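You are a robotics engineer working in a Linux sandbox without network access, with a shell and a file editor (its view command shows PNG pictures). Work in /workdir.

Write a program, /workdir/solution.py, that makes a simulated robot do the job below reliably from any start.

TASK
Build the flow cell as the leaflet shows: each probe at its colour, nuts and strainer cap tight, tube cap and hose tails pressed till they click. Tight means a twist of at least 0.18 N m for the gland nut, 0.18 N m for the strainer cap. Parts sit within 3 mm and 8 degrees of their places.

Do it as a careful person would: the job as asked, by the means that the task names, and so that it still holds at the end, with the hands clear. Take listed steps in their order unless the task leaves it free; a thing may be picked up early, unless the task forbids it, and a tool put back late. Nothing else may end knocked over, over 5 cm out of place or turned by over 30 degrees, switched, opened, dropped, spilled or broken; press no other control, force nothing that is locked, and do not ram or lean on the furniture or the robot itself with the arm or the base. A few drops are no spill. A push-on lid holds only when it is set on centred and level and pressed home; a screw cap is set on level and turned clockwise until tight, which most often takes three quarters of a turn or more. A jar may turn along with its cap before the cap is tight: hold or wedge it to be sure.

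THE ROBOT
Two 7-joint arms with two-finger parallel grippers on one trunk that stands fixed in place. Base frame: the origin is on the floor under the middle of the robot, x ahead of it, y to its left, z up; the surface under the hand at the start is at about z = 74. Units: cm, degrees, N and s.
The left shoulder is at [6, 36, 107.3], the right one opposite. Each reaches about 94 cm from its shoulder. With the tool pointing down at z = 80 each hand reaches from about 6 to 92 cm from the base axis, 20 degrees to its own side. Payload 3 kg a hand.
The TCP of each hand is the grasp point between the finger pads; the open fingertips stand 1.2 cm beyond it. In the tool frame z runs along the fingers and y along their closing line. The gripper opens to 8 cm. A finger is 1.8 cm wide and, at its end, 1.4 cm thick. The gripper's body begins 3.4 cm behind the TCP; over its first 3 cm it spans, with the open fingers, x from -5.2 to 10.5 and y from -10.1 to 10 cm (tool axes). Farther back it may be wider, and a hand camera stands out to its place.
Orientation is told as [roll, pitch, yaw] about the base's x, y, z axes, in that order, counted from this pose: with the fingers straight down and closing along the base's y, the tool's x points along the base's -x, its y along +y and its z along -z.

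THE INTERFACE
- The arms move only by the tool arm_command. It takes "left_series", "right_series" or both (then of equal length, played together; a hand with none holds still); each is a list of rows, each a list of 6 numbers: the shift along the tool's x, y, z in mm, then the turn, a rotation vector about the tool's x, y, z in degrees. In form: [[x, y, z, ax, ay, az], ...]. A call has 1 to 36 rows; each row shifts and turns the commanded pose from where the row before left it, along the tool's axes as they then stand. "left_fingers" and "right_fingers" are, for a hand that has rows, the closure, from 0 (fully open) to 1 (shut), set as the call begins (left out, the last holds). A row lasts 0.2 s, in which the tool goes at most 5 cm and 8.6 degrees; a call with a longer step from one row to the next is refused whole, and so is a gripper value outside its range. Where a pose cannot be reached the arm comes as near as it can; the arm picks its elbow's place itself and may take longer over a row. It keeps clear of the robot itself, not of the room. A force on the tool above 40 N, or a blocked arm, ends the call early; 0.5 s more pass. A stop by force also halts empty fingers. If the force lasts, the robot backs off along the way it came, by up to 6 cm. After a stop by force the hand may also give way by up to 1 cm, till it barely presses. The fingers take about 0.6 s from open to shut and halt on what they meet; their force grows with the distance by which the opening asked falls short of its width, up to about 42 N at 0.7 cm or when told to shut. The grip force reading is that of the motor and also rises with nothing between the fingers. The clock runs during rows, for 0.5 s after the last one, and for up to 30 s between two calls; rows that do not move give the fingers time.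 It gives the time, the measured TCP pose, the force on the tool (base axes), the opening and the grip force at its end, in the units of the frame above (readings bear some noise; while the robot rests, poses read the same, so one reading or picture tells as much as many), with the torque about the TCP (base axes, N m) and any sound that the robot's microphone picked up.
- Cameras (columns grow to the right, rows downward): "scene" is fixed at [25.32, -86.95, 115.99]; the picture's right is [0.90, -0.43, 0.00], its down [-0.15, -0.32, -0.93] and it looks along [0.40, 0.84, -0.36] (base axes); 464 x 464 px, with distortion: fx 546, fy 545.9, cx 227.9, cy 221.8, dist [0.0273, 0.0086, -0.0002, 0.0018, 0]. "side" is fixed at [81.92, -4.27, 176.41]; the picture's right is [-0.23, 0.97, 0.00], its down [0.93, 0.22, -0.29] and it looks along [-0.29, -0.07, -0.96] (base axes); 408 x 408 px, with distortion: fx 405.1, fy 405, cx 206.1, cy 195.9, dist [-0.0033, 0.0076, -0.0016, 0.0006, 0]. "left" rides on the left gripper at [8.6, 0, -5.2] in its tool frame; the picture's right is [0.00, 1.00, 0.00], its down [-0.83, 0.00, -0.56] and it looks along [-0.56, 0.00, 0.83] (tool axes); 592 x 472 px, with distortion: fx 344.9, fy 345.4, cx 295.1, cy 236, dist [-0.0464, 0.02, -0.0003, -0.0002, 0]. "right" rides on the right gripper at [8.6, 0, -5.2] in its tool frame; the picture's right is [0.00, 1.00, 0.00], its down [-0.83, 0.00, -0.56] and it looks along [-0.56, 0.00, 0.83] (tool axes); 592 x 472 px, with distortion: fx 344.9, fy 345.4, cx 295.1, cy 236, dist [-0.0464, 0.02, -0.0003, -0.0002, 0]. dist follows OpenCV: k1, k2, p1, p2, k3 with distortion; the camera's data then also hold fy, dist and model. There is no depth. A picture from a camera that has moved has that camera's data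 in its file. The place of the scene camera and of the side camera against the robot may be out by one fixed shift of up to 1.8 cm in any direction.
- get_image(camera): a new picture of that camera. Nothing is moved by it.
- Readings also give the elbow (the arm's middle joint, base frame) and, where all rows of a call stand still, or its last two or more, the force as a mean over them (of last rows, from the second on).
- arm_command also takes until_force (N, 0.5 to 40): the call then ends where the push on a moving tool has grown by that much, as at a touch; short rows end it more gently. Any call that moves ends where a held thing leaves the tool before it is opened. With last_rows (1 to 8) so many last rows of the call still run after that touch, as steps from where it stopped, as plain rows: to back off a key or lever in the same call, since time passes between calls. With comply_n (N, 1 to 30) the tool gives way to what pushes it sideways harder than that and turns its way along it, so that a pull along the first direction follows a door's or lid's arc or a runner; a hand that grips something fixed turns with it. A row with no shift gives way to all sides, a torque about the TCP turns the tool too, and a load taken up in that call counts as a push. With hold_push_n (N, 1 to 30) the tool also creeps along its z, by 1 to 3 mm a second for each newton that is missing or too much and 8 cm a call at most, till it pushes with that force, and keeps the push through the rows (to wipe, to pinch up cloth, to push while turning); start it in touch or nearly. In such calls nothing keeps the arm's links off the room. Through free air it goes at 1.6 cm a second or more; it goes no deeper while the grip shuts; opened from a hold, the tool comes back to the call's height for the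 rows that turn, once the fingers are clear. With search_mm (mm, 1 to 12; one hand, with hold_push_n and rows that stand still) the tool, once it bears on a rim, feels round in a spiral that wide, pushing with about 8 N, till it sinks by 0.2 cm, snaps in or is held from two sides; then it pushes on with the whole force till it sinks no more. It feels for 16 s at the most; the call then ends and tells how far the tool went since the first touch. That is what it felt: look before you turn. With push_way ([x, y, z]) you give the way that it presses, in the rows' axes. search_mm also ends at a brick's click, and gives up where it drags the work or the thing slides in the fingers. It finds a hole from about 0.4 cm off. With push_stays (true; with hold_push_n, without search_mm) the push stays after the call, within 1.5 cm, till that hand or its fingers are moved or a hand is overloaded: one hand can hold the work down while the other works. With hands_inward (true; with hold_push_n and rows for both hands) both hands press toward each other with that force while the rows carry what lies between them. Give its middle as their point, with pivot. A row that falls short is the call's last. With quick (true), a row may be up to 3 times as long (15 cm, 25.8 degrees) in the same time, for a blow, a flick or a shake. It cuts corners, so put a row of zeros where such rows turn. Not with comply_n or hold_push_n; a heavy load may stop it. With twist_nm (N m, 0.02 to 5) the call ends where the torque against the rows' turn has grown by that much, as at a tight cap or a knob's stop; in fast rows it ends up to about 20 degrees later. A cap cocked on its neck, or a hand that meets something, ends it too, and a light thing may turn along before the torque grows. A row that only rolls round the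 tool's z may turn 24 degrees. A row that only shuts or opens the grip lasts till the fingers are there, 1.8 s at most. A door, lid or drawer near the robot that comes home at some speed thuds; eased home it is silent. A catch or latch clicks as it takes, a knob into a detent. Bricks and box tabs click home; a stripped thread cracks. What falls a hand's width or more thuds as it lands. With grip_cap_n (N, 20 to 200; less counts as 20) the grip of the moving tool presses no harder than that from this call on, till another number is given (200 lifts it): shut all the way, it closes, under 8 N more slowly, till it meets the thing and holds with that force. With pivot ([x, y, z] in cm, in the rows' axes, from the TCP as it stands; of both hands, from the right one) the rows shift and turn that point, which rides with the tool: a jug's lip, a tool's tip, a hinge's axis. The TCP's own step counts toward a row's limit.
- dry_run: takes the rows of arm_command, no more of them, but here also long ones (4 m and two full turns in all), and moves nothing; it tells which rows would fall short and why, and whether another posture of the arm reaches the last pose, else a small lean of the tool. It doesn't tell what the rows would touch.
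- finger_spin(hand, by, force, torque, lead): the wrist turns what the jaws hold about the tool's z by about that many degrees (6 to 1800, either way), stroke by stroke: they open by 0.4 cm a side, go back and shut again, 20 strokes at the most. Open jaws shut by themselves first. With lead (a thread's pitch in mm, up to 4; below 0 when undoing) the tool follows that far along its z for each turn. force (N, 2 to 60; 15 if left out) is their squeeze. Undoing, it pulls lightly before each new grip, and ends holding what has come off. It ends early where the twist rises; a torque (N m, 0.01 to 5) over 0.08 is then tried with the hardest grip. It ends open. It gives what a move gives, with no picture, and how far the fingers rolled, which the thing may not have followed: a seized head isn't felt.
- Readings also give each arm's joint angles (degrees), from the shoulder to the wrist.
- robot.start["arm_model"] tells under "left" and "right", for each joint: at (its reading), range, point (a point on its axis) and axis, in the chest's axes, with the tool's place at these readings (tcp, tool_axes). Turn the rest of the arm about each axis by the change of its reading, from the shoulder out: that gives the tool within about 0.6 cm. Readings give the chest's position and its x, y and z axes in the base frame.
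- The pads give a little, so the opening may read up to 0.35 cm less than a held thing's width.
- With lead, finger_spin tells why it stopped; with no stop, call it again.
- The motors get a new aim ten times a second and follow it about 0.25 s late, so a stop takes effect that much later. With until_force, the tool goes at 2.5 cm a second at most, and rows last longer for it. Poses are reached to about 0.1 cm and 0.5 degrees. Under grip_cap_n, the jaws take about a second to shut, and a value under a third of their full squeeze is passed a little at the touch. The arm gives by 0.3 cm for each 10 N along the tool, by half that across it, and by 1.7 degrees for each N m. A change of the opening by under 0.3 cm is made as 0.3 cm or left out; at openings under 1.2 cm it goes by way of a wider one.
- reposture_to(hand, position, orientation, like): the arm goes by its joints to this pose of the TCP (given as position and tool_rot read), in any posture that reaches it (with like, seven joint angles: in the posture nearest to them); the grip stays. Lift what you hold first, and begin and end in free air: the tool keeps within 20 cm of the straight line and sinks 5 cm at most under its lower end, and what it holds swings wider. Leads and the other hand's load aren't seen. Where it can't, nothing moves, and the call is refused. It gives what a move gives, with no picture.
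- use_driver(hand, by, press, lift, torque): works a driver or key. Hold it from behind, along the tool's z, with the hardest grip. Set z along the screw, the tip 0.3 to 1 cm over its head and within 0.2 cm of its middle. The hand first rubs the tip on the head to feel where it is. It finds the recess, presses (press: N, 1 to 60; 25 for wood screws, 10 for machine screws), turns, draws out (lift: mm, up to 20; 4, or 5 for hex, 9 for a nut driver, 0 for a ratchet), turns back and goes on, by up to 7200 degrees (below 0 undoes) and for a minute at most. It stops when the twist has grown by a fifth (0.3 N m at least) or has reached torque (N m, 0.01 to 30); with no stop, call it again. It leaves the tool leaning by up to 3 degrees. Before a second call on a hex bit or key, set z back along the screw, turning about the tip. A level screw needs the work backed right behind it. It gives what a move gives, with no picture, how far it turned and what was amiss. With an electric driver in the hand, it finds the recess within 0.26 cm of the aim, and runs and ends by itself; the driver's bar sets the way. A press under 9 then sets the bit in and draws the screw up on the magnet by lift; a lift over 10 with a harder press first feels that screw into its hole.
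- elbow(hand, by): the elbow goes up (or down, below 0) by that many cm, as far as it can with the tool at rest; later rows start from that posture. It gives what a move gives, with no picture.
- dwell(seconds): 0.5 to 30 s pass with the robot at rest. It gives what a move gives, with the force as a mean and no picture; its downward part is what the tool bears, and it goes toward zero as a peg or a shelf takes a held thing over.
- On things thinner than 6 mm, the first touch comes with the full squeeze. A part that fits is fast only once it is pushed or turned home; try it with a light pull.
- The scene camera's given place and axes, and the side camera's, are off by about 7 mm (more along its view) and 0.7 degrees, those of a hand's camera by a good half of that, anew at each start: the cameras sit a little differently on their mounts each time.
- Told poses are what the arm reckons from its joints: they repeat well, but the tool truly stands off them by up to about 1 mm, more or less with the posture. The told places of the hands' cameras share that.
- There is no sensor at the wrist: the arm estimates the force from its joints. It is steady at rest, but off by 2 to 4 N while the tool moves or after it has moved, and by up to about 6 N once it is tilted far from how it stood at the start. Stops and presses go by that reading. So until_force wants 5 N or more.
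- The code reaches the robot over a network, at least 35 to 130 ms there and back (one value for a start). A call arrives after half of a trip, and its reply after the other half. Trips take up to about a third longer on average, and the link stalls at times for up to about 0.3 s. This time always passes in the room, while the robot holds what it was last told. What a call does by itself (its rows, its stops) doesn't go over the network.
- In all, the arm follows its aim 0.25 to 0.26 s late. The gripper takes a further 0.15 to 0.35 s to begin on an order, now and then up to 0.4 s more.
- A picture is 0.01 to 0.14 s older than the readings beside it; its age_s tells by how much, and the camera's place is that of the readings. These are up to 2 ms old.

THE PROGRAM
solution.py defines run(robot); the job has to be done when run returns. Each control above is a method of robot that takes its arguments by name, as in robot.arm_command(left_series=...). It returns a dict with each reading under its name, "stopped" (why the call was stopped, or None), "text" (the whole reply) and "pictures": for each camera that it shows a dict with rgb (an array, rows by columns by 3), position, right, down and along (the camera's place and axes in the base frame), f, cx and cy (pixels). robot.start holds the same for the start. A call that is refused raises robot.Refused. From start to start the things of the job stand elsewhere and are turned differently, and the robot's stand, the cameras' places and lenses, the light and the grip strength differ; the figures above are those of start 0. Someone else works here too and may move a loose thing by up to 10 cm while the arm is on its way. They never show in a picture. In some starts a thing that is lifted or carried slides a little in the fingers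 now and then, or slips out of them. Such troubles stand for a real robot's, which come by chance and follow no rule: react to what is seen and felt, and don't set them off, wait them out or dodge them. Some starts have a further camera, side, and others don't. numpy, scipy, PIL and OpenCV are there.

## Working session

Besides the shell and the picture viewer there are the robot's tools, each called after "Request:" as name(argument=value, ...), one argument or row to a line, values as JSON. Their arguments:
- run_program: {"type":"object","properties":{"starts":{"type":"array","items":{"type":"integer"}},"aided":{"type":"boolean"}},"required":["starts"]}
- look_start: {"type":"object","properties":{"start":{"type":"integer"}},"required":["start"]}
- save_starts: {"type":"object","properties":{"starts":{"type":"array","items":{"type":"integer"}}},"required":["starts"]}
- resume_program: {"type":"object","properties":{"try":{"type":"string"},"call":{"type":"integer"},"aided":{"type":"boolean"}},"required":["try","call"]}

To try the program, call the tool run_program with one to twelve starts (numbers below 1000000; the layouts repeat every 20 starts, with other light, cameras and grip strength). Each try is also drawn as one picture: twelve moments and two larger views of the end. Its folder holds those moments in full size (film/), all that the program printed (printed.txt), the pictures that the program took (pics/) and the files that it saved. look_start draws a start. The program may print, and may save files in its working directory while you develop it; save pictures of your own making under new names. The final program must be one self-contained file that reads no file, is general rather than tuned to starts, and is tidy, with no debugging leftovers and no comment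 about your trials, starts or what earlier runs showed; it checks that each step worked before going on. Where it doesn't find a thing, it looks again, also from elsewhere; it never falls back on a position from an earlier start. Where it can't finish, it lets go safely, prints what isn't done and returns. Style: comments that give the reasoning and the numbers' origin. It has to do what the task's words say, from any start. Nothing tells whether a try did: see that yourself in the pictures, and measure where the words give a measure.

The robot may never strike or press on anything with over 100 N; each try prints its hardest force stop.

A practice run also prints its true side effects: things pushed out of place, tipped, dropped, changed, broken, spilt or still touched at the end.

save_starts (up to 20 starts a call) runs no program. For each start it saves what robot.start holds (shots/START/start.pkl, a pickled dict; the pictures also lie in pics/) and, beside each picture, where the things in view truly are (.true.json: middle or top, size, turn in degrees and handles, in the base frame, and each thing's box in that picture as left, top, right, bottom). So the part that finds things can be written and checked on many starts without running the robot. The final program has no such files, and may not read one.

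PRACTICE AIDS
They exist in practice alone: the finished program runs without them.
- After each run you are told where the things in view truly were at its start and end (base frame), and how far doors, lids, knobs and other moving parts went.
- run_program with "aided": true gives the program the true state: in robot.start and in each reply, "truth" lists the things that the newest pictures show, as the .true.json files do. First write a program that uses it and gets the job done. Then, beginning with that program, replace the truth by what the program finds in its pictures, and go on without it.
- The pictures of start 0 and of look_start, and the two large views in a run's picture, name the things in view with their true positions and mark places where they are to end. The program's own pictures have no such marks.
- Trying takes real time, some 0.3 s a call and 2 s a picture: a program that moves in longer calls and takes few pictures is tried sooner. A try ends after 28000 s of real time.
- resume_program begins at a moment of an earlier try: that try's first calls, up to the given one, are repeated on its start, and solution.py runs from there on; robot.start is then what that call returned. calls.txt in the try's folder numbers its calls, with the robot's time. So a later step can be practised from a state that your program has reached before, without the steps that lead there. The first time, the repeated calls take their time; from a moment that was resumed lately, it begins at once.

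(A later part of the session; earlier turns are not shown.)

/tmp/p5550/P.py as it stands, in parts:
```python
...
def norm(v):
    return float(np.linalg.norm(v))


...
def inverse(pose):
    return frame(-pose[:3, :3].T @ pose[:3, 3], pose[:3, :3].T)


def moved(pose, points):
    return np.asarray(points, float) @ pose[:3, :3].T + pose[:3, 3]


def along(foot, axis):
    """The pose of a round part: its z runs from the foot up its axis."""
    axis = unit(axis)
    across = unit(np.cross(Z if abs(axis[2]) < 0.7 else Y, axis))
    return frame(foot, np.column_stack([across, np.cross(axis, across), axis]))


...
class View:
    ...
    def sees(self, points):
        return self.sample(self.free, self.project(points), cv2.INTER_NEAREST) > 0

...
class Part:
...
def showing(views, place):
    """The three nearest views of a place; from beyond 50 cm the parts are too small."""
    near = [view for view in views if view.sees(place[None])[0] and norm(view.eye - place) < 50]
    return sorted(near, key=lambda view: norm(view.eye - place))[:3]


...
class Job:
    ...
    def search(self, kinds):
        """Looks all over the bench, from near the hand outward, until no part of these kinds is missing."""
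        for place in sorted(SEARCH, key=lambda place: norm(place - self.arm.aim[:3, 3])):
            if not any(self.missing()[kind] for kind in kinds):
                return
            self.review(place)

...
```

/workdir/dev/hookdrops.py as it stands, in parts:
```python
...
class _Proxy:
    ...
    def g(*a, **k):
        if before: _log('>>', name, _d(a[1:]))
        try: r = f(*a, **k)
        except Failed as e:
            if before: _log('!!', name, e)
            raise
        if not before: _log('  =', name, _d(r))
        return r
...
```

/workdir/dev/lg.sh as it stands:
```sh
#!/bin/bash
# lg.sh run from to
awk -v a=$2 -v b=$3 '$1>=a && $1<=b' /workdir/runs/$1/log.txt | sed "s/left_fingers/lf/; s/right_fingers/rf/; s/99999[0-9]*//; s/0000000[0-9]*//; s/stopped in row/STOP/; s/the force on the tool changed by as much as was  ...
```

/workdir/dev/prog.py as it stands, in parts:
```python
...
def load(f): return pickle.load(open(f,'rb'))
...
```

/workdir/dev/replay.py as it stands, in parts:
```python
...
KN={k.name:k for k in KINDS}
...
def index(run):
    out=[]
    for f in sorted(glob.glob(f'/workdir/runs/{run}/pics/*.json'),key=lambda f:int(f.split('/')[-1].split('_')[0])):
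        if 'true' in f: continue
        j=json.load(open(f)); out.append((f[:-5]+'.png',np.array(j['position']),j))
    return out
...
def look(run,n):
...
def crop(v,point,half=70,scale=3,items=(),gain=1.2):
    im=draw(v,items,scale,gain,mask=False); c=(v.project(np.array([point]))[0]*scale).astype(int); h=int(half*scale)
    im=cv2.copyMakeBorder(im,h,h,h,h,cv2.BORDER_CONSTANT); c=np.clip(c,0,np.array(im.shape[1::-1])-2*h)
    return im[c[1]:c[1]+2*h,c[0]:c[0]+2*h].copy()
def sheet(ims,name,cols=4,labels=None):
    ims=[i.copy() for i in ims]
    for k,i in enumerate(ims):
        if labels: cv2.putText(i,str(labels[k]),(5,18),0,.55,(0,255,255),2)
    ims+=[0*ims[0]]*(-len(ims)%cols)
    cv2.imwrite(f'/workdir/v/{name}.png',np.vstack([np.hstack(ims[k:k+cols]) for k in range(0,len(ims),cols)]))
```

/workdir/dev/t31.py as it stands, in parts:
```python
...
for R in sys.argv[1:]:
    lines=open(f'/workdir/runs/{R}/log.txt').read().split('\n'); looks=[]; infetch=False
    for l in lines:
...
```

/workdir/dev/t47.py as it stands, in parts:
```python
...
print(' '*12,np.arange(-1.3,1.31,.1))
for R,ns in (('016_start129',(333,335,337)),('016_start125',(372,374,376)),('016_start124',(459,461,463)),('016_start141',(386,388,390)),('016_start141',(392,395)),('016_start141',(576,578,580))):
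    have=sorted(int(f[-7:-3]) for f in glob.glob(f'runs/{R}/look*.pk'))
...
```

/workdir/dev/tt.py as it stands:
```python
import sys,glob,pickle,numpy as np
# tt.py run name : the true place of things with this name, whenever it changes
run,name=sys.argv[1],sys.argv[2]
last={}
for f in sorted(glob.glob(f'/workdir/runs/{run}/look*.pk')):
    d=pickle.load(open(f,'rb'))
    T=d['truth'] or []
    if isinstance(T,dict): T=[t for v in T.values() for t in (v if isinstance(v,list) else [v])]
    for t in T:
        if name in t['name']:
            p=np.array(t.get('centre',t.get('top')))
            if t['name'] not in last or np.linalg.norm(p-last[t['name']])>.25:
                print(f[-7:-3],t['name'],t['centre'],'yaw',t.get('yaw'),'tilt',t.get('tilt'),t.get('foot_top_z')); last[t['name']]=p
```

```bash
cd /workdir; dev/lg.sh 017_start174 262 300 190; python3 dev/tt.py 017_start174 acidity | head; cat > dev/t54.py <<'E'
from replay import *
R='017_start174'; ims=[]; L=[]
import glob
ns=sorted(int(f[-7:-3]) for f in glob.glob(f'/workdir/runs/{R}/look*.pk'))
for n in [n for n in ns if 262<n<400][:30]:
    v=look(R,n); t=[t for t in v.truth if 'acid' in t['name']]
    print(n,v.hand,v.gap,v.tool[:3,3],t and (t[0]['centre'],t[0]['tilt']))
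E
python3 dev/t54.py
```

```text
 262 476.9 l 5 {uf: 8} [ 57.71 -10.93 80.96] [ 0. 1.1 -59.6] F [-2.4 1. 5.9] T -0.08 g 1.63 17.3 
 262 476.9 = lower 0.00
 263 477.8 l 1 {lf: 0.6375} [ 57.71 -10.93 80.85] [ 0. 1.1 -59.6] F [-0.2 0.9 2.9] T 0.1 g 2.93 0.0 
 264 479.2 l 4 [ 57.67 -10.89 85.88] [ 0. 1.1 -59.6] F [-0.3 -0.2 1.5] T -0.15 g 2.93 0.0 
 264 479.2 >> inspect the seal at probe port 3
 265 479.2 look left [ 57.64 -10.82 86. ]
 265 479.2 = refit_block [61.05 -5.77 0. ] fit[-0.02 -0.01 0.03] sh0.67
 265 479.2 = find_in_port <seal [ 57.69 -10.84 79.08] ax[ 0.01 -0.01 1. ] sh0.85>
 265 479.2 ## SEAT the blue probe at probe port 1
 265 479.2 >> fetch [0.7 left [69.47 23.3 81.5 ] [-30. 0.] gap2.7] the blue probe at probe port 1
 266 480.2 l 1 [ 57.71 -10.89 88.37] [ 0. 1.1 -59.6] F [-1.3 0.7 1.4] T 0.04 g 2.93 0.2 
 267 482.6 l 9 {lf: 0.6625} [69.6 23.18 88.39] [ -0.2 0.3 -30.4] F [-0.4 -1. 1.8] T -0.05 g 2.64 0.1 
 268 483.7 l 3 {lf: 0.6625} [69.61 23.2 86.36] [ -0.1 0.3 -30.4] F [-1.3 -0.1 2.2] T 0.04 g 2.64 0.0 
 269 483.7 look left [69.58 23.27 86.48]
 269 483.7 = relocate <blue probe [69.42 23.31 74.51] ax[0. 0. 1.] sh0.54>
 270 485.1 l 3 {lf: 0.6625} [69.5 23.2 84.91] [ -0.1 -0.2 -29.8] F [-0.4 -1.3 2.5] T 0.02 g 2.64 0.0 
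 271 487.2 l 8 {uf: 10} [69.48 23.22 81.37] [ 0. -0.2 -29.9] F [-2.4 -1. 1. ] T 0.08 g 2.64 0.1 
 271 487.2 = lower 0.00
 272 488.4 l 1 {cap: 200, lf: 1.0} [69.48 23.23 81.36] [ 0. -0.2 -29.9] F [-2.4 -0.9 1.1] T 0.1 g 1.47 35.6 
 273 489.4 l 2 {lf: 0.69125} [69.45 23.21 83.9 ] [ -0.1 -0.2 -29.9] F [-0.4 -0.3 0.8] T -0.09 g 2.49 0.1 
 274 490.8 l 2 {lf: 1.0} [69.45 23.22 83.91] [ -0.1 -0.2 -29.9] F [-0.6 -0.6 0.9] T -0.07 g 0.86 35.7 
 274 490.8 ## DROP blue probe lift 0.26 [69.42 23.29 84.03]
 274 490.8 !! fetch the blue probe slipped out of the left hand
 274 490.8 >> review [69.42 23.29 84.03]
 275 491.6 l 1 [69.46 23.21 88.34] [ -0.1 -0.1 -29.9] F [ 1.1 -0.6 0.9] T 0.14 g 0.86 36.4 
 276 495.6 l 17 [69.95 23.51 94.8 ] [ -0.4 12.1 -150. ] F [-0.6 -1. -0.4] T 0.0 g 0.86 35.9 
 277 495.6 look left [69.92 23.58 94.92]
 278 498.7 l 12 [69.31 23.76 94.85] [ 0.1 11.7 -75.1] F [0.3 0.1 1.5] T 0.01 g 0.86 35.9 
 279 498.7 look left [69.27 23.82 94.96]
 280 502.0 l 13 [68.92 23.04 94.76] [-0.1 12.1 15. ] F [-1.6 -0.2 0.7] T 0.03 g 0.86 35.7 
 281 502.0 look left [68.89 23.11 94.88]
 281 502.0 = relocate <yellow probe [69.66 16.29 74.53] ax[0. 0. 1.] sh0.51>
 281 502.0 = relocate <red probe [69.25 30.33 74.54] ax[ 0. -0. 1.] sh0.69>
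 281 502.0 = relocate <nut [63.36 31.41 74.48] ax[-0.01 -0.02 1. ] sh0.78>
 281 502.0 = relocate <nut [62.88 23.11 74.53] ax[-0.01 0. 1. ] sh0.81>
 281 502.0 = relocate <nut [63.06 16.1 74.5 ] ax[-0.01 -0. 1. ] sh0.78>
 281 502.0 = find_parts 
 281 502.0 = find_parts 
 281 502.0 >> search 
 281 502.0 >> review [70. 25. 74.]
 282 518.8 l 13 [69.87 25.46 94.79] [ 0. 12.2 -74.5] F [ 0.2 -0.1 0.8] T 0.15 g 0.86 36.4 
 283 518.8 look left [69.84 25.54 94.91]
 284 522.1 l 13 [69.52 24.73 94.84] [ 0.1 12.2 14.7] F [-0.1 1. -0.1] T 0.03 g 0.86 35.9 
 285 522.1 look left [69.49 24.82 94.96]
 286 525.2 l 12 [70.04 24.37 94.79] [ 0.2 12. 89.9] F [0.4 0.2 1.3] T -0.15 g 0.86 35.4 
 287 525.2 look left [70. 24.46 94.91]
 287 525.2 = relocate <yellow probe [69.58 16.26 74.52] ax[0.01 0. 1. ] sh0.68>
 287 525.2 = relocate <red probe [69.26 30.37 74.54] ax[-0. -0.01 1. ] sh0.51>
 287 525.2 = relocate <nut [63.3 31.41 74.47] ax[-0.01 -0.02 1. ] sh0.81>
 287 525.2 = relocate <nut [62.84 23.11 74.5 ] ax[-0.01 0. 1. ] sh0.84>
 287 525.2 = relocate <nut [63.03 16.09 74.49] ax[-0.01 0. 1. ] sh0.80>
 287 525.2 = find_parts 
 287 525.2 = find_parts 
 287 525.2 >> review [50. 25. 74.]
 288 540.6 l 28 [50.31 25.3 94.71] [ -0.2 12.3 -119.6] F [ 0.3 -0.4 0.8] T -0.02 g 0.86 35.9 
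 289 540.6 look left [50.27 25.38 94.82]
 290 543.5 l 11 [49.67 25.37 94.79] [ 0. 11.8 -45.4] F [-0.7 -1.6 1.4] T 0.05 g 0.86 36.5 
 291 543.5 look left [49.63 25.45 94.91]
 292 546.5 l 12 [49.6 24.61 94.83] [-0.1 12.1 30. ] F [ 0. -0.4 1. ] T 0.03 g 0.86 35.9 
 293 546.5 look left [49.55 24.69 94.95]
 293 546.5 = relocate <nut [63.42 31.41 74.45] ax[-0.02 -0.01 1. ] sh0.64>
 293 546.5 = relocate <nut [62.94 23.14 74.46] ax[-0.01 0.01 1. ] sh0.89>
 293 546.5 = relocate <nut [63.14 16.13 74.46] ax[-0.01 0. 1. ] sh0.84>
 293 546.5 = find_parts 
 293 546.5 = find_parts 
 293 546.5 >> review [70. 0. 74.]
 294 560.5 l 28 [70.67 -0.02 94.75] [ -0.3 12.1 -179.6] F [ 0.1 0.2 -1.5] T -0.06 g 0.86 35.8 
 295 560.5 look left [70.62 0.07 94.87]
 296 563.4 l 11 [70.2 0.41 94.88] [ -0.1 12.1 -105.5] F [-0.7 0.7 0.6] T -0.04 g 0.86 36.0 
 297 563.4 look left [70.15 0.5 94.99]
 298 568.4 l 22 [69.78 -0.5 94.83] [ 0.1 12. 60.1] F [-1.3 0.6 0.3] T -0.11 g 0.86 35.7 
 299 568.4 look left [69.72 -0.42 94.94]
 299 568.4 = relocate <yellow probe [69.56 16.36 74.48] ax[ 0. -0. 1.] sh0.63>
 299 568.4 = relocate <nut [62.77 23.18 74.46] ax[-0. 0. 1.] sh0.88>
 299 568.4 = relocate <nut [62.97 16.19 74.44] ax[-0. -0. 1.] sh0.85>
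 299 568.4 = find_parts 
 299 568.4 = find_parts 
 299 568.4 >> review [70. 50. 74.]
 300 599.7 l 21 [69.9 50.5 94.79] [ 0. 12.3 -89.6] F [-0.2 -0.7 1. ] T 0.04 g 0.86 35.9 
0003 acidity probe [69.5, 23.2, 78.9] yaw -88.0 tilt 0 [74.5, 83.4]
0277 acidity probe [70.9, 24.0, 90.0] yaw 151.0 tilt 12 [85.3, 94.6]
0279 acidity probe [69.1, 24.8, 90.0] yaw -134.0 tilt 12 [85.4, 94.6]
0281 acidity probe [68.0, 22.8, 89.9] yaw -44.0 tilt 12 [85.3, 94.6]
0283 acidity probe [69.7, 26.2, 89.7] yaw -132.0 tilt 9 [85.1, 94.3]
0285 acidity probe [68.8, 24.5, 89.8] yaw -43.0 tilt 9 [85.2, 94.4]
0287 acidity probe [70.1, 23.6, 89.7] yaw 33.0 tilt 8 [85.1, 94.3]
0289 acidity probe [50.7, 26.0, 89.6] yaw -177.0 tilt 9 [85.0, 94.3]
0291 acidity probe [49.2, 25.9, 89.7] yaw -103.0 tilt 8 [85.1, 94.3]
0293 acidity probe [49.0, 24.2, 89.8] yaw -27.0 tilt 8 [85.2, 94.4]
265 left 2.93 [ 57.65 -10.82  86.  ] ([69.5, 23.2, 78.9], 0)
269 left 2.64 [69.58 23.28 86.48] ([69.5, 23.2, 78.9], 0)
277 left 0.86 [69.89 23.55 94.9 ] ([70.9, 24.0, 90.0], 12)
279 left 0.86 [69.29 23.85 94.99] ([69.1, 24.8, 90.0], 12)
281 left 0.86 [68.89 23.16 94.88] ([68.0, 22.8, 89.9], 12)
283 left 0.86 [69.83 25.55 94.91] ([69.7, 26.2, 89.7], 9)
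285 left 0.86 [69.47 24.82 94.97] ([68.8, 24.5, 89.8], 9)
287 left 0.86 [69.99 24.44 94.88] ([70.1, 23.6, 89.7], 8)
289 left 0.86 [50.27 25.39 94.83] ([50.7, 26.0, 89.6], 9)
291 left 0.86 [49.61 25.45 94.92] ([49.2, 25.9, 89.7], 8)
293 left 0.86 [49.55 24.7  94.94] ([49.0, 24.2, 89.8], 8)
295 left 0.86 [70.61  0.07 94.84] ([71.5, 0.0, 89.7], 8)
297 left 0.86 [70.13  0.47 94.98] ([70.4, 1.2, 89.8], 8)
299 left 0.86 [69.73 -0.4  94.93] ([69.4, -1.2, 89.8], 8)
301 left 0.86 [69.85 50.58 94.91] ([69.9, 51.3, 89.7], 9)
303 left 0.86 [69.49 50.12 94.93] ([68.8, 50.2, 89.7], 8)
305 left 0.86 [69.65 49.53 94.87] ([69.4, 48.8, 89.7], 8)
307 left 0.86 [50.22  0.44 94.71] ([50.8, 0.9, 89.5], 8)
309 left 0.86 [49.74  0.47 94.94] ([49.5, 1.1, 89.7], 8)
311 left 0.86 [49.5  -0.12 94.94] ([48.8, -0.4, 89.8], 8)
313 left 0.86 [49.63 50.55 95.13] ([49.5, 51.2, 89.9], 8)
315 left 0.86 [49.49 49.99 94.94] ([48.8, 49.9, 89.8], 8)
317 left 0.86 [49.86 49.44 94.96] ([49.8, 48.7, 89.8], 8)
320 right 2.0 [ 69.62 -24.62  94.96] ([63.3, 57.0, 92.8], 4)
322 right 2.0 [ 69.47 -25.3   94.95] ([63.3, 57.0, 92.8], 4)
324 right 2.0 [ 70.09 -25.58  94.97] ([63.3, 57.0, 92.8], 4)
326 right 2.0 [ 49.55 -24.75  94.81] ([63.3, 57.0, 92.8], 4)
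328 right 2.0 [ 49.56 -25.35  94.96] ([63.3, 57.0, 92.8], 4)
330 right 2.0 [ 50.27 -25.45  94.89] ([63.3, 57.0, 92.8], 4)
332 right 2.0 [ 69.72 -49.61  95.01] ([63.3, 57.0, 92.8], 4)
```

```bash
cd /workdir; dev/lg.sh 017_start168 759 900 170 | grep  ">>\|!!\|find_parts\|DROP\|FORCED\|look\|relocate <scr\|relocate N" | head -90;  cat > dev/t54.py <<'E'
from replay import *
R='017_start168'; ims=[]; L=[]
import glob
ns=sorted(int(f[-7:-3]) for f in glob.glob(f'/workdir/runs/{R}/look*.pk'))
for n in [n for n in ns if 760<n<900]:
    v=look(R,n); c=np.array((81.4,-20.3,74.9))
    if v.sees(c[None])[0]: ims.append(crop(v,c,70,3)); L.append(n)
print(moved(inverse(v.bench.leaflet),c))
v=look(R,766); ims.append(crop(v,np.array((65.4,6.4,76.3)),70,3)); L.append('false')
sheet(ims[-8:],'t54',4,L[-8:])
E
python3 dev/t54.py
```

```text
 760 1963.8 ## DROP screen transit 0.94 [62.46 -3.46 97.25]
 760 1963.8 !! hand_over the screen slipped out of the right hand
 760 1963.8 >> review [62.46 -3.46 97.25]
 762 1969.0 look right [62.18 -2.92 94.89]
 764 1973.0 look right [62.14 -3.93 94.89]
 766 1976.1 look right [62.89 -3.88 94.95]
 766 1976.1 = relocate None
 766 1976.1 = find_parts 
 766 1976.1 = find_parts <screen [67.53 7.97 76.06] ax[-0.8 -0.6 0.09] sh0.42>
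 766 1976.1 ## FORCED DRAG top <screen [67.53 7.97 76.06] ax[-0.8 -0.6 0.09] sh0.42> <screen [65.53 11.44 76.06] ax[-0.8 -0.6 0.09] sh0.42>
 766 1976.1 >> drag [5.3 right [65.61 6. 78.53] [165. 36.] gap0.0]
 771 2016.2 >> review [63.38 9.82 76.31]
 774 2023.3 look right [63.06 10.2 94.96]
 776 2028.4 look right [63.61 9.3 94.98]
 778 2031.5 look right [63.98 9.97 94.92]
 778 2031.5 = find_parts 
 778 2031.5 = find_parts <screen [55.2 -7.11 78.49] ax[0. 0. 1.] sh0.43>
 778 2031.5 >> fetch [1.2 right [55.22 -7.1 83.69] [90. 0.] gap3.0] the screen at the strainer port
 780 2066.9 look right [57.35 -6.38 91.63]
 782 2069.8 look right [55.18 -7.06 88.69]
 782 2069.8 = relocate None
 782 2069.8 !! fetch the screen is no longer where it was
 782 2069.8 >> review [55.21 -7.1 81.19]
 784 2074.3 look right [54.67 -6.88 94.87]
 786 2077.4 look right [54.85 -7.56 94.99]
 788 2080.6 look right [55.61 -7.46 94.95]
 788 2080.6 = find_parts 
 788 2080.6 = find_parts 
 788 2080.6 >> search 
 788 2080.6 >> review [50. 0. 74.]
 790 2115.5 look right [49.48 0.15 94.9 ]
 792 2118.5 look right [49.67 -0.49 94.87]
 794 2121.6 look right [50.4 -0.41 94.99]
 794 2121.6 = find_parts 
 794 2121.6 = find_parts <screen [46.36 -8.81 75.88] ax[0.79 0.6 0.12] sh0.43>
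 794 2121.6 >> fetch [27.1 right [48.5 -7.19 77.33] [127. 0.] gap6.6] the screen at the strainer port
 796 2154.6 look right [49.74 -5.28 88.64]
 799 2158.5 look right [48.42 -7.16 82.33]
 799 2158.5 = relocate None
 799 2158.5 !! fetch the screen is no longer where it was
 799 2158.5 >> review [48.5 -7.19 76.2 ]
 802 2165.0 look right [48.01 -7.14 94.97]
 804 2168.1 look right [48.17 -7.7 94.91]
 806 2171.7 look right [49.04 -7.39 94.94]
 806 2171.7 = find_parts 
 806 2171.7 = find_parts <screen [58.66 -5.17 79.79] ax[-0. 0.03 1. ] sh0.45>
 806 2171.7 >> fetch [2.9 left [58.65 -5.03 84.98] [-180. 0.] gap3.0] the screen at the strainer port
 809 2210.7 look left [57.75 -7.21 92.94]
 811 2213.6 look left [58.65 -5.02 90.04]
 811 2213.6 = relocate None
 811 2213.6 !! fetch the screen is no longer where it was
 811 2213.6 >> review [58.66 -5.09 82.48]
 813 2216.3 look left [59.1 -5.52 94.87]
 815 2220.4 look left [58.81 -4.5 94.9 ]
 817 2223.7 look left [58.09 -4.99 94.96]
 817 2223.7 = find_parts 
 817 2223.7 = find_parts 
 817 2223.7 >> search 
 817 2223.7 >> review [50. 0. 74.]
 819 2257.7 look left [50.42 0.48 94.94]
 821 2260.8 look left [49.69 0.49 94.89]
 823 2263.9 look left [49.47 -0.15 94.95]
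 823 2263.9 = find_parts 
 823 2263.9 = find_parts 
 823 2263.9 >> review [70. 0. 74.]
 825 2299.8 look left [70.56 -0.05 94.98]
 827 2302.9 look left [70.16 0.61 94.95]
 829 2308.1 look left [69.77 -0.51 94.94]
 829 2308.1 = find_parts <screen [ 81.68 -17.41 75. ] ax[-0.03 -1. 0. ] sh0.61>
 829 2308.1 = find_parts 
[ -1.08 -13.53  74.9 ]
```

View /workdir/v/t54.png

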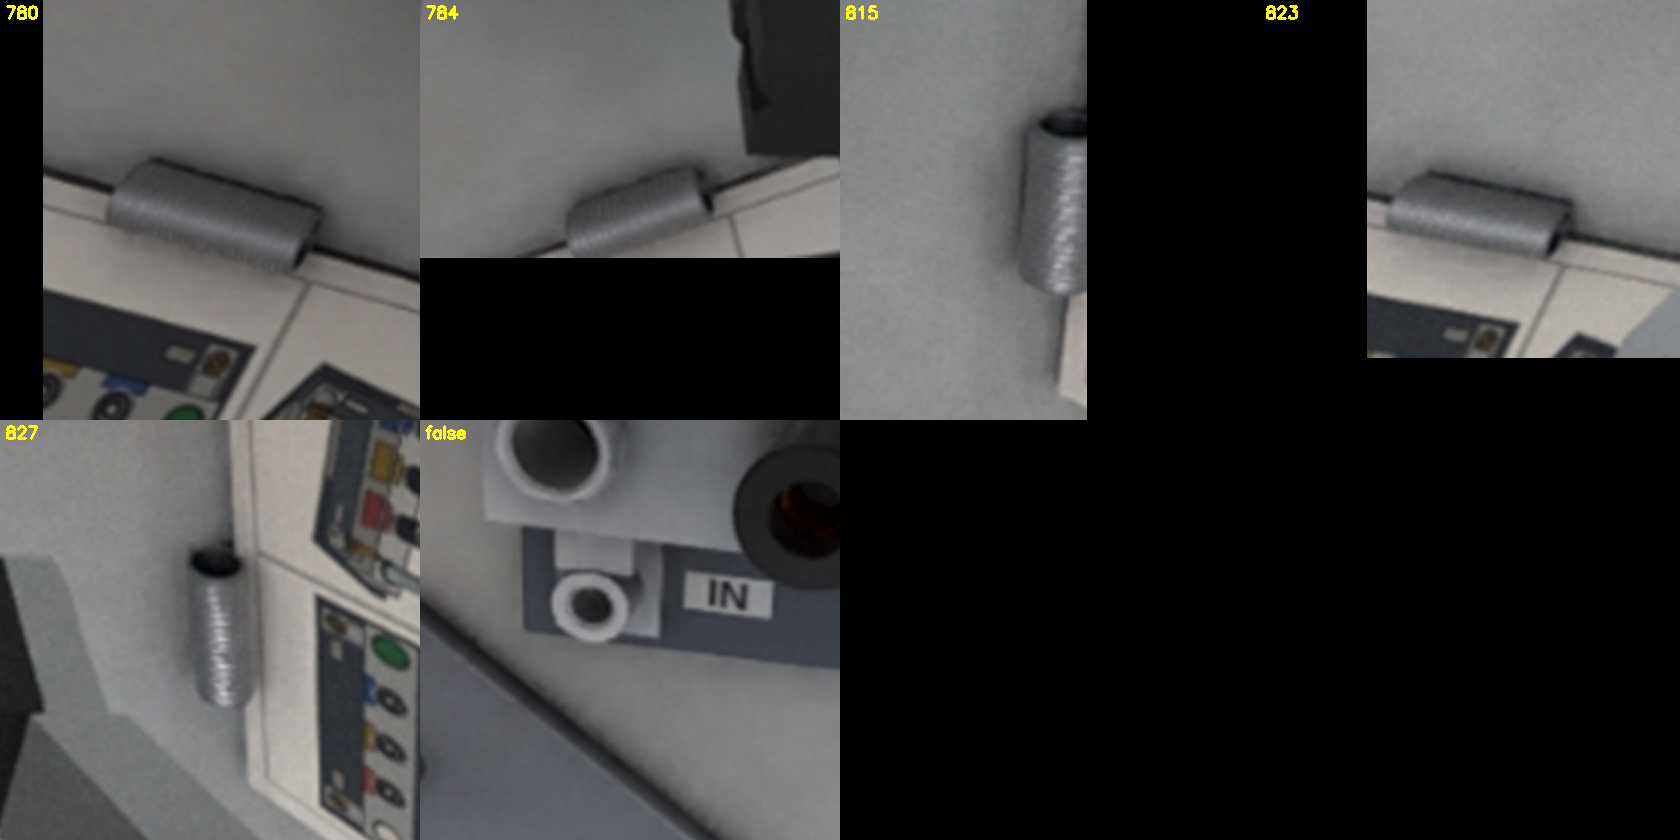

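```bash
cd /workdir; cat > dev/t55.py <<'E'
import glob,re,pickle,numpy as np
KEY={'seal':'seal','blue probe':'acid','yellow probe':'oxy','red probe':'conduct','nut':'nut','screen':'screen','strainer cap':'strainer cap','sight tube':'sight tube','float':'float','tube cap':'tube cap','hose tail':'hose tail'}
rows=[]
for f in sorted(glob.glob('/workdir/runs/01[67]*/log.txt')):
    run=f.split('/')[3]; prev=None
    for l in open(f):
        if '= find_parts' not in l: continue
        n=int(l.split()[0]); on=prev==n; prev=n
        if n<35: continue
        T=pickle.load(open(f'/workdir/runs/{run}/look{n:04d}.pk','rb'))['truth']
        ns=sorted(int(g[-7:-3]) for g in glob.glob(f'/workdir/runs/{run}/look*.pk')); i=ns.index(n)
        for k in ns[i-2:i]: T=T+pickle.load(open(f'/workdir/runs/{run}/look{k:04d}.pk','rb'))['truth']
        for m in re.finditer(r"<([a-z ]+) \[([^\]]*)\] ax\[([^\]]*)\] sh([\d.]+)>",l):
            name=m[1]; foot=np.array(m[2].split(),float); ax=np.array(m[3].split(),float)
            L={'seal':1.6,'nut':2.6,'screen':5.4,'strainer cap':3.2,'sight tube':9.6,'float':1.8,'tube cap':1.5,'hose tail':4.4}.get(name,8.9); mid=foot+ax*L/2
            c=[(np.linalg.norm(np.array(t['centre'])-mid),t['tilt']) for t in T if KEY[name] in t['name'] and 'holder' not in t['name']]
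            d,tilt=min(c) if c else (99,0); mine=np.degrees(np.arccos(np.clip(ax[2],-1,1)))
            bad=d>0.6 or min(abs(tilt-mine),abs(180-tilt-mine) if name in('seal','float','screen') else 99)>15
            rows.append((name,float(m[4]),on,bad,run[-3:],n,round(d,1),tilt,round(mine)))
for r in sorted(rows):
    if r[3] and r[0]!='hose tail' or r[1]<.56 or r[2] or (r[3] and r[6]<50): print(r)
print(len(rows))
E
python3 dev/t55.py
```

```text
('blue probe', 0.54, True, np.True_, '168', 179, np.float64(83.1), 94, 89)
('blue probe', 0.81, True, np.False_, '140', 258, np.float64(0.1), 94, 93)
('float', 0.87, False, np.True_, '165', 851, np.float64(0.9), 90, 0)
('hose tail', 0.54, True, np.True_, '152', 643, np.float64(37.2), 90, 0)
('hose tail', 0.54, True, np.True_, '152', 653, np.float64(37.2), 90, 0)
('hose tail', 0.57, True, np.True_, '152', 627, np.float64(37.2), 90, 0)
('hose tail', 0.67, False, np.True_, '162', 1035, np.float64(29.3), 0, 89)
('hose tail', 0.75, False, np.True_, '165', 999, np.float64(2.0), 96, 97)
('hose tail', 0.76, False, np.True_, '165', 984, np.float64(2.0), 96, 97)
('hose tail', 0.78, False, np.True_, '124', 817, np.float64(46.6), 0, 89)
('hose tail', 0.78, False, np.True_, '146', 507, np.float64(14.4), 0, 91)
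('hose tail', 0.8, False, np.True_, '124', 869, np.float64(29.8), 0, 89)
('hose tail', 0.8, False, np.True_, '162', 997, np.float64(42.8), 0, 86)
('hose tail', 0.8, False, np.True_, '177', 909, np.float64(37.2), 0, 92)
('hose tail', 0.81, False, np.True_, '124', 835, np.float64(46.5), 0, 87)
('hose tail', 0.82, False, np.True_, '141', 671, np.float64(24.4), 87, 92)
('hose tail', 0.83, False, np.True_, '171', 627, np.float64(12.0), 90, 93)
('hose tail', 0.83, False, np.True_, '171', 639, np.float64(9.3), 90, 88)
('hose tail', 0.86, False, np.True_, '177', 897, np.float64(37.2), 0, 89)
('nut', 0.42, False, np.True_, '168', 677, np.float64(10.5), 0, 0)
('nut', 0.42, True, np.True_, '168', 589, np.float64(10.3), 0, 88)
('nut', 0.48, False, np.True_, '168', 702, np.float64(17.9), 0, 89)
('nut', 0.48, True, np.True_, '168', 728, np.float64(12.0), 0, 90)
('nut', 0.51, False, np.True_, '168', 651, np.float64(19.5), 0, 180)
('nut', 0.52, False, np.False_, '177', 497, np.float64(0.3), 90, 91)
('nut', 0.52, False, np.False_, '177', 546, np.float64(0.1), 90, 95)
('nut', 0.52, False, np.False_, '177', 558, np.float64(0.1), 90, 85)
('nut', 0.59, False, np.True_, '168', 531, np.float64(21.7), 35, 88)
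('nut', 0.59, False, np.True_, '168', 615, np.float64(21.1), 0, 59)
('nut', 0.64, False, np.True_, '168', 627, np.float64(19.2), 0, 0)
('nut', 0.67, False, np.True_, '168', 665, np.float64(28.1), 0, 90)
('nut', 0.69, False, np.True_, '168', 639, np.float64(21.9), 0, 89)
('nut', 0.7, False, np.True_, '168', 715, np.float64(26.7), 0, 91)
('nut', 0.73, True, np.False_, '168', 601, np.float64(0.2), 0, 0)
('nut', 0.8, False, np.True_, '168', 690, np.float64(22.2), 0, 91)
('red probe', 0.44, False, np.False_, '171', 218, np.float64(0.1), 94, 92)
('red probe', 0.45, False, np.False_, '141', 179, np.float64(0.2), 94, 83)
('red probe', 0.56, True, np.False_, '163', 509, np.float64(0.2), 0, 0)
('red probe', 0.59, True, np.False_, '163', 542, np.float64(0.2), 0, 0)
('red probe', 0.62, True, np.False_, '163', 476, np.float64(0.1), 0, 0)
('red probe', 0.62, True, np.False_, '163', 569, np.float64(0.1), 0, 0)
('red probe', 0.88, False, np.True_, '179', 267, np.float64(3.9), 94, 84)
('screen', 0.42, True, np.True_, '125', 406, np.float64(1.2), 56, 87)
('screen', 0.42, True, np.True_, '127', 331, np.float64(2.9), 0, 88)
('screen', 0.42, True, np.True_, '168', 766, np.float64(31.1), 90, 85)
('screen', 0.43, False, np.True_, '127', 361, np.float64(38.7), 0, 95)
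('screen', 0.43, True, np.True_, '127', 325, np.float64(9.7), 0, 81)
('screen', 0.43, True, np.True_, '129', 372, np.float64(24.2), 90, 95)
('screen', 0.43, True, np.True_, '129', 400, np.float64(18.9), 90, 91)
('screen', 0.43, True, np.True_, '168', 778, np.float64(30.0), 90, 0)
('screen', 0.43, True, np.True_, '168', 794, np.float64(35.4), 90, 83)
('screen', 0.44, True, np.True_, '125', 400, np.float64(9.2), 56, 88)
('screen', 0.44, True, np.True_, '125', 432, np.float64(4.9), 56, 91)
('screen', 0.45, False, np.True_, '129', 337, np.float64(39.2), 90, 90)
('screen', 0.45, False, np.True_, '129', 350, np.float64(48.8), 90, 0)
('screen', 0.45, True, np.True_, '125', 376, np.float64(4.8), 56, 91)
('screen', 0.45, True, np.True_, '168', 806, np.float64(28.4), 90, 0)
('screen', 0.46, False, np.False_, '141', 390, np.float64(0.4), 99, 89)
('screen', 0.46, True, np.True_, '125', 419, np.float64(1.0), 56, 83)
('screen', 0.46, True, np.True_, '129', 360, np.float64(36.1), 90, 93)
('screen', 0.47, False, np.True_, '127', 373, np.float64(27.3), 0, 85)
('screen', 0.49, False, np.False_, '129', 413, np.float64(0.4), 90, 95)
('screen', 0.49, False, np.False_, '162', 648, np.float64(0.1), 90, 92)
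('screen', 0.49, False, np.True_, '129', 389, np.float64(36.0), 90, 0)
('screen', 0.5, False, np.False_, '168', 746, np.float64(0.2), 90, 88)
('screen', 0.51, False, np.True_, '129', 378, np.float64(7.2), 90, 0)
('screen', 0.54, False, np.False_, '162', 666, np.float64(0.1), 90, 84)
('screen', 0.55, False, np.True_, '127', 343, np.float64(10.5), 0, 89)
('screen', 0.55, True, np.True_, '127', 444, np.float64(23.3), 0, 88)
('seal', 0.75, True, np.False_, '162', 211, np.float64(0.1), 90, 88)
('seal', 0.78, True, np.False_, '140', 148, np.float64(0.1), 0, 0)
('seal', 0.82, False, True, '168', 124, 99, 0, 0)
('seal', 0.83, True, np.False_, '162', 227, np.float64(0.2), 90, 92)
('seal', 0.86, False, True, '125', 108, 99, 0, 0)
('seal', 0.87, True, np.False_, '162', 133, np.float64(0.2), 0, 0)
('seal', 0.87, True, np.False_, '162', 244, np.float64(0.3), 90, 91)
('seal', 0.88, True, np.False_, '174', 128, np.float64(0.1), 0, 0)
('seal', 0.89, True, np.False_, '162', 256, np.float64(0.2), 90, 89)
('sight tube', 0.42, True, np.True_, '152', 549, np.float64(2.8), 0, 0)
('sight tube', 0.43, False, np.True_, '152', 537, np.float64(9.2), 0, 91)
('sight tube', 0.43, True, np.True_, '152', 594, np.float64(3.0), 0, 0)
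('sight tube', 0.46, True, np.False_, '165', 587, np.float64(0.1), 91, 92)
('sight tube', 0.47, True, np.True_, '152', 517, np.float64(2.9), 0, 0)
('sight tube', 0.48, False, np.True_, '165', 537, np.float64(2.7), 77, 97)
('sight tube', 0.48, True, np.True_, '129', 540, np.float64(2.9), 0, 0)
('sight tube', 0.49, True, np.True_, '129', 527, np.float64(2.9), 0, 0)
('sight tube', 0.49, True, np.True_, '129', 553, np.float64(2.9), 0, 0)
('sight tube', 0.51, False, np.False_, '165', 568, np.float64(0.2), 95, 94)
('sight tube', 0.53, False, np.False_, '162', 736, np.float64(0.1), 0, 0)
('sight tube', 0.53, False, np.True_, '152', 580, np.float64(3.2), 0, 0)
('sight tube', 0.57, False, np.True_, '129', 657, np.float64(3.7), 0, 0)
('strainer cap', 0.46, False, np.True_, '141', 446, np.float64(0.6), 151, 180)
('strainer cap', 0.48, False, np.True_, '152', 390, np.float64(0.7), 149, 180)
('strainer cap', 0.51, False, np.True_, '152', 377, np.float64(0.7), 149, 92)
('strainer cap', 0.63, False, np.True_, '141', 464, np.float64(0.3), 151, 90)
('strainer cap', 0.81, True, np.False_, '152', 431, np.float64(0.2), 0, 0)
('tube cap', 0.48, False, np.True_, '129', 753, np.float64(35.7), 10, 89)
('tube cap', 0.48, False, np.True_, '129', 766, np.float64(47.8), 10, 89)
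('tube cap', 0.5, False, np.True_, '129', 727, np.float64(28.8), 10, 88)
('tube cap', 0.52, True, np.True_, '129', 778, np.float64(24.8), 10, 88)
('tube cap', 0.55, False, np.True_, '129', 705, np.float64(29.5), 10, 0)
('tube cap', 0.63, False, np.True_, '129', 743, np.float64(9.3), 10, 180)
('tube cap', 0.69, False, np.True_, '129', 716, np.float64(17.7), 10, 0)
('tube cap', 0.75, True, np.True_, '129', 790, np.float64(1.3), 10, 180)
('yellow probe', 0.54, True, np.True_, '168', 299, np.float64(84.4), 94, 92)
('yellow probe', 0.61, True, np.False_, '163', 339, np.float64(0.1), 0, 0)
('yellow probe', 0.62, True, np.False_, '163', 312, np.float64(0.1), 0, 0)
('yellow probe', 0.65, True, np.False_, '163', 426, np.float64(0.1), 0, 0)
('yellow probe', 0.66, True, np.False_, '163', 393, np.float64(0.1), 0, 0)
('yellow probe', 0.67, True, np.False_, '163', 372, np.float64(0.2), 0, 0)
('yellow probe', 0.8, False, np.True_, '140', 119, np.float64(9.4), 0, 84)
266
```

```bash
cd /workdir; cat > dev/t56.py <<'E'
from replay import *
import re
ims=[];L=[]
for R,n in [('017_start168',k) for k in (531,589,615,627,639,651,665,677,690,702,715,728)]+[('016_start129',k) for k in (705,716,743,753)]:
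    l=[l for l in open(f'/workdir/runs/{R}/log.txt') if l.split()[0]==str(n) and '= find_parts <' in l][0]
    m=re.search(r"<([a-z ]+) \[([^\]]*)\] ax\[([^\]]*)\] sh([\d.]+)>",l); p=Part(KN[m[1]],along(np.array(m[2].split(),float),np.array(m[3].split(),float)))
    ns=sorted(int(f[-7:-3]) for f in glob.glob(f'/workdir/runs/{R}/look*.pk')); i=ns.index(n)
    vs=showing([look(R,k) for k in ns[i-2:i+1]],p.middle); print(n,m[0],len(vs))
    v=vs[0] if vs else look(R,n)
    ims.append(crop(v,p.middle,70,2.5,[(p.outline,p.pose)])); L.append(f'{n} {m[4]} v{len(vs)}')
sheet(ims,'t56',4,L)
E
python3 dev/t56.py
```

```text
531 <nut [ 38.7  -11.3   75.42] ax[0.02 1.   0.03] sh0.59> 0
589 <nut [49.67 -6.92 77.33] ax[ 0.6  -0.8   0.03] sh0.42> 3
615 <nut [40.68 -8.26 75.56] ax[-0.85 -0.    0.52] sh0.59> 3
627 <nut [67.25 16.71 74.6 ] ax[0. 0. 1.] sh0.64> 0
639 <nut [39.22 -1.67 75.64] ax[0.01 1.   0.02] sh0.69> 0
651 <nut [67.35 16.92 77.1 ] ax[-0.  0. -1.] sh0.51> 0
665 <nut [36.53 11.16 75.55] ax[ 0.44 -0.9   0.  ] sh0.67> 1
677 <nut [69.83 -9.37 74.  ] ax[-0.01 -0.01  1.  ] sh0.42> 1
690 <nut [39.18 -0.75 75.76] ax[-0.02  1.   -0.01] sh0.80> 0
702 <nut [67.83 13.96 76.02] ax[-0.04  1.    0.02] sh0.48> 1
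715 <nut [39.17 11.84 75.63] ax[-0.   -1.   -0.01] sh0.70> 1
728 <nut [ 51.47 -11.69  80.43] ax[-0.95 -0.3   0.  ] sh0.48> 0
705 <tube cap [ 73.88 -12.76  74.01] ax[0. 0. 1.] sh0.55> 1
716 <tube cap [48.78 19.97 74.01] ax[ 0. -0.  1.] sh0.69> 0
743 <tube cap [73.13 16.38 75.51] ax[ 0.  0. -1.] sh0.63> 1
753 <tube cap [ 75.16 -19.03  75.32] ax[-0.99 -0.16  0.01] sh0.48> 0
```

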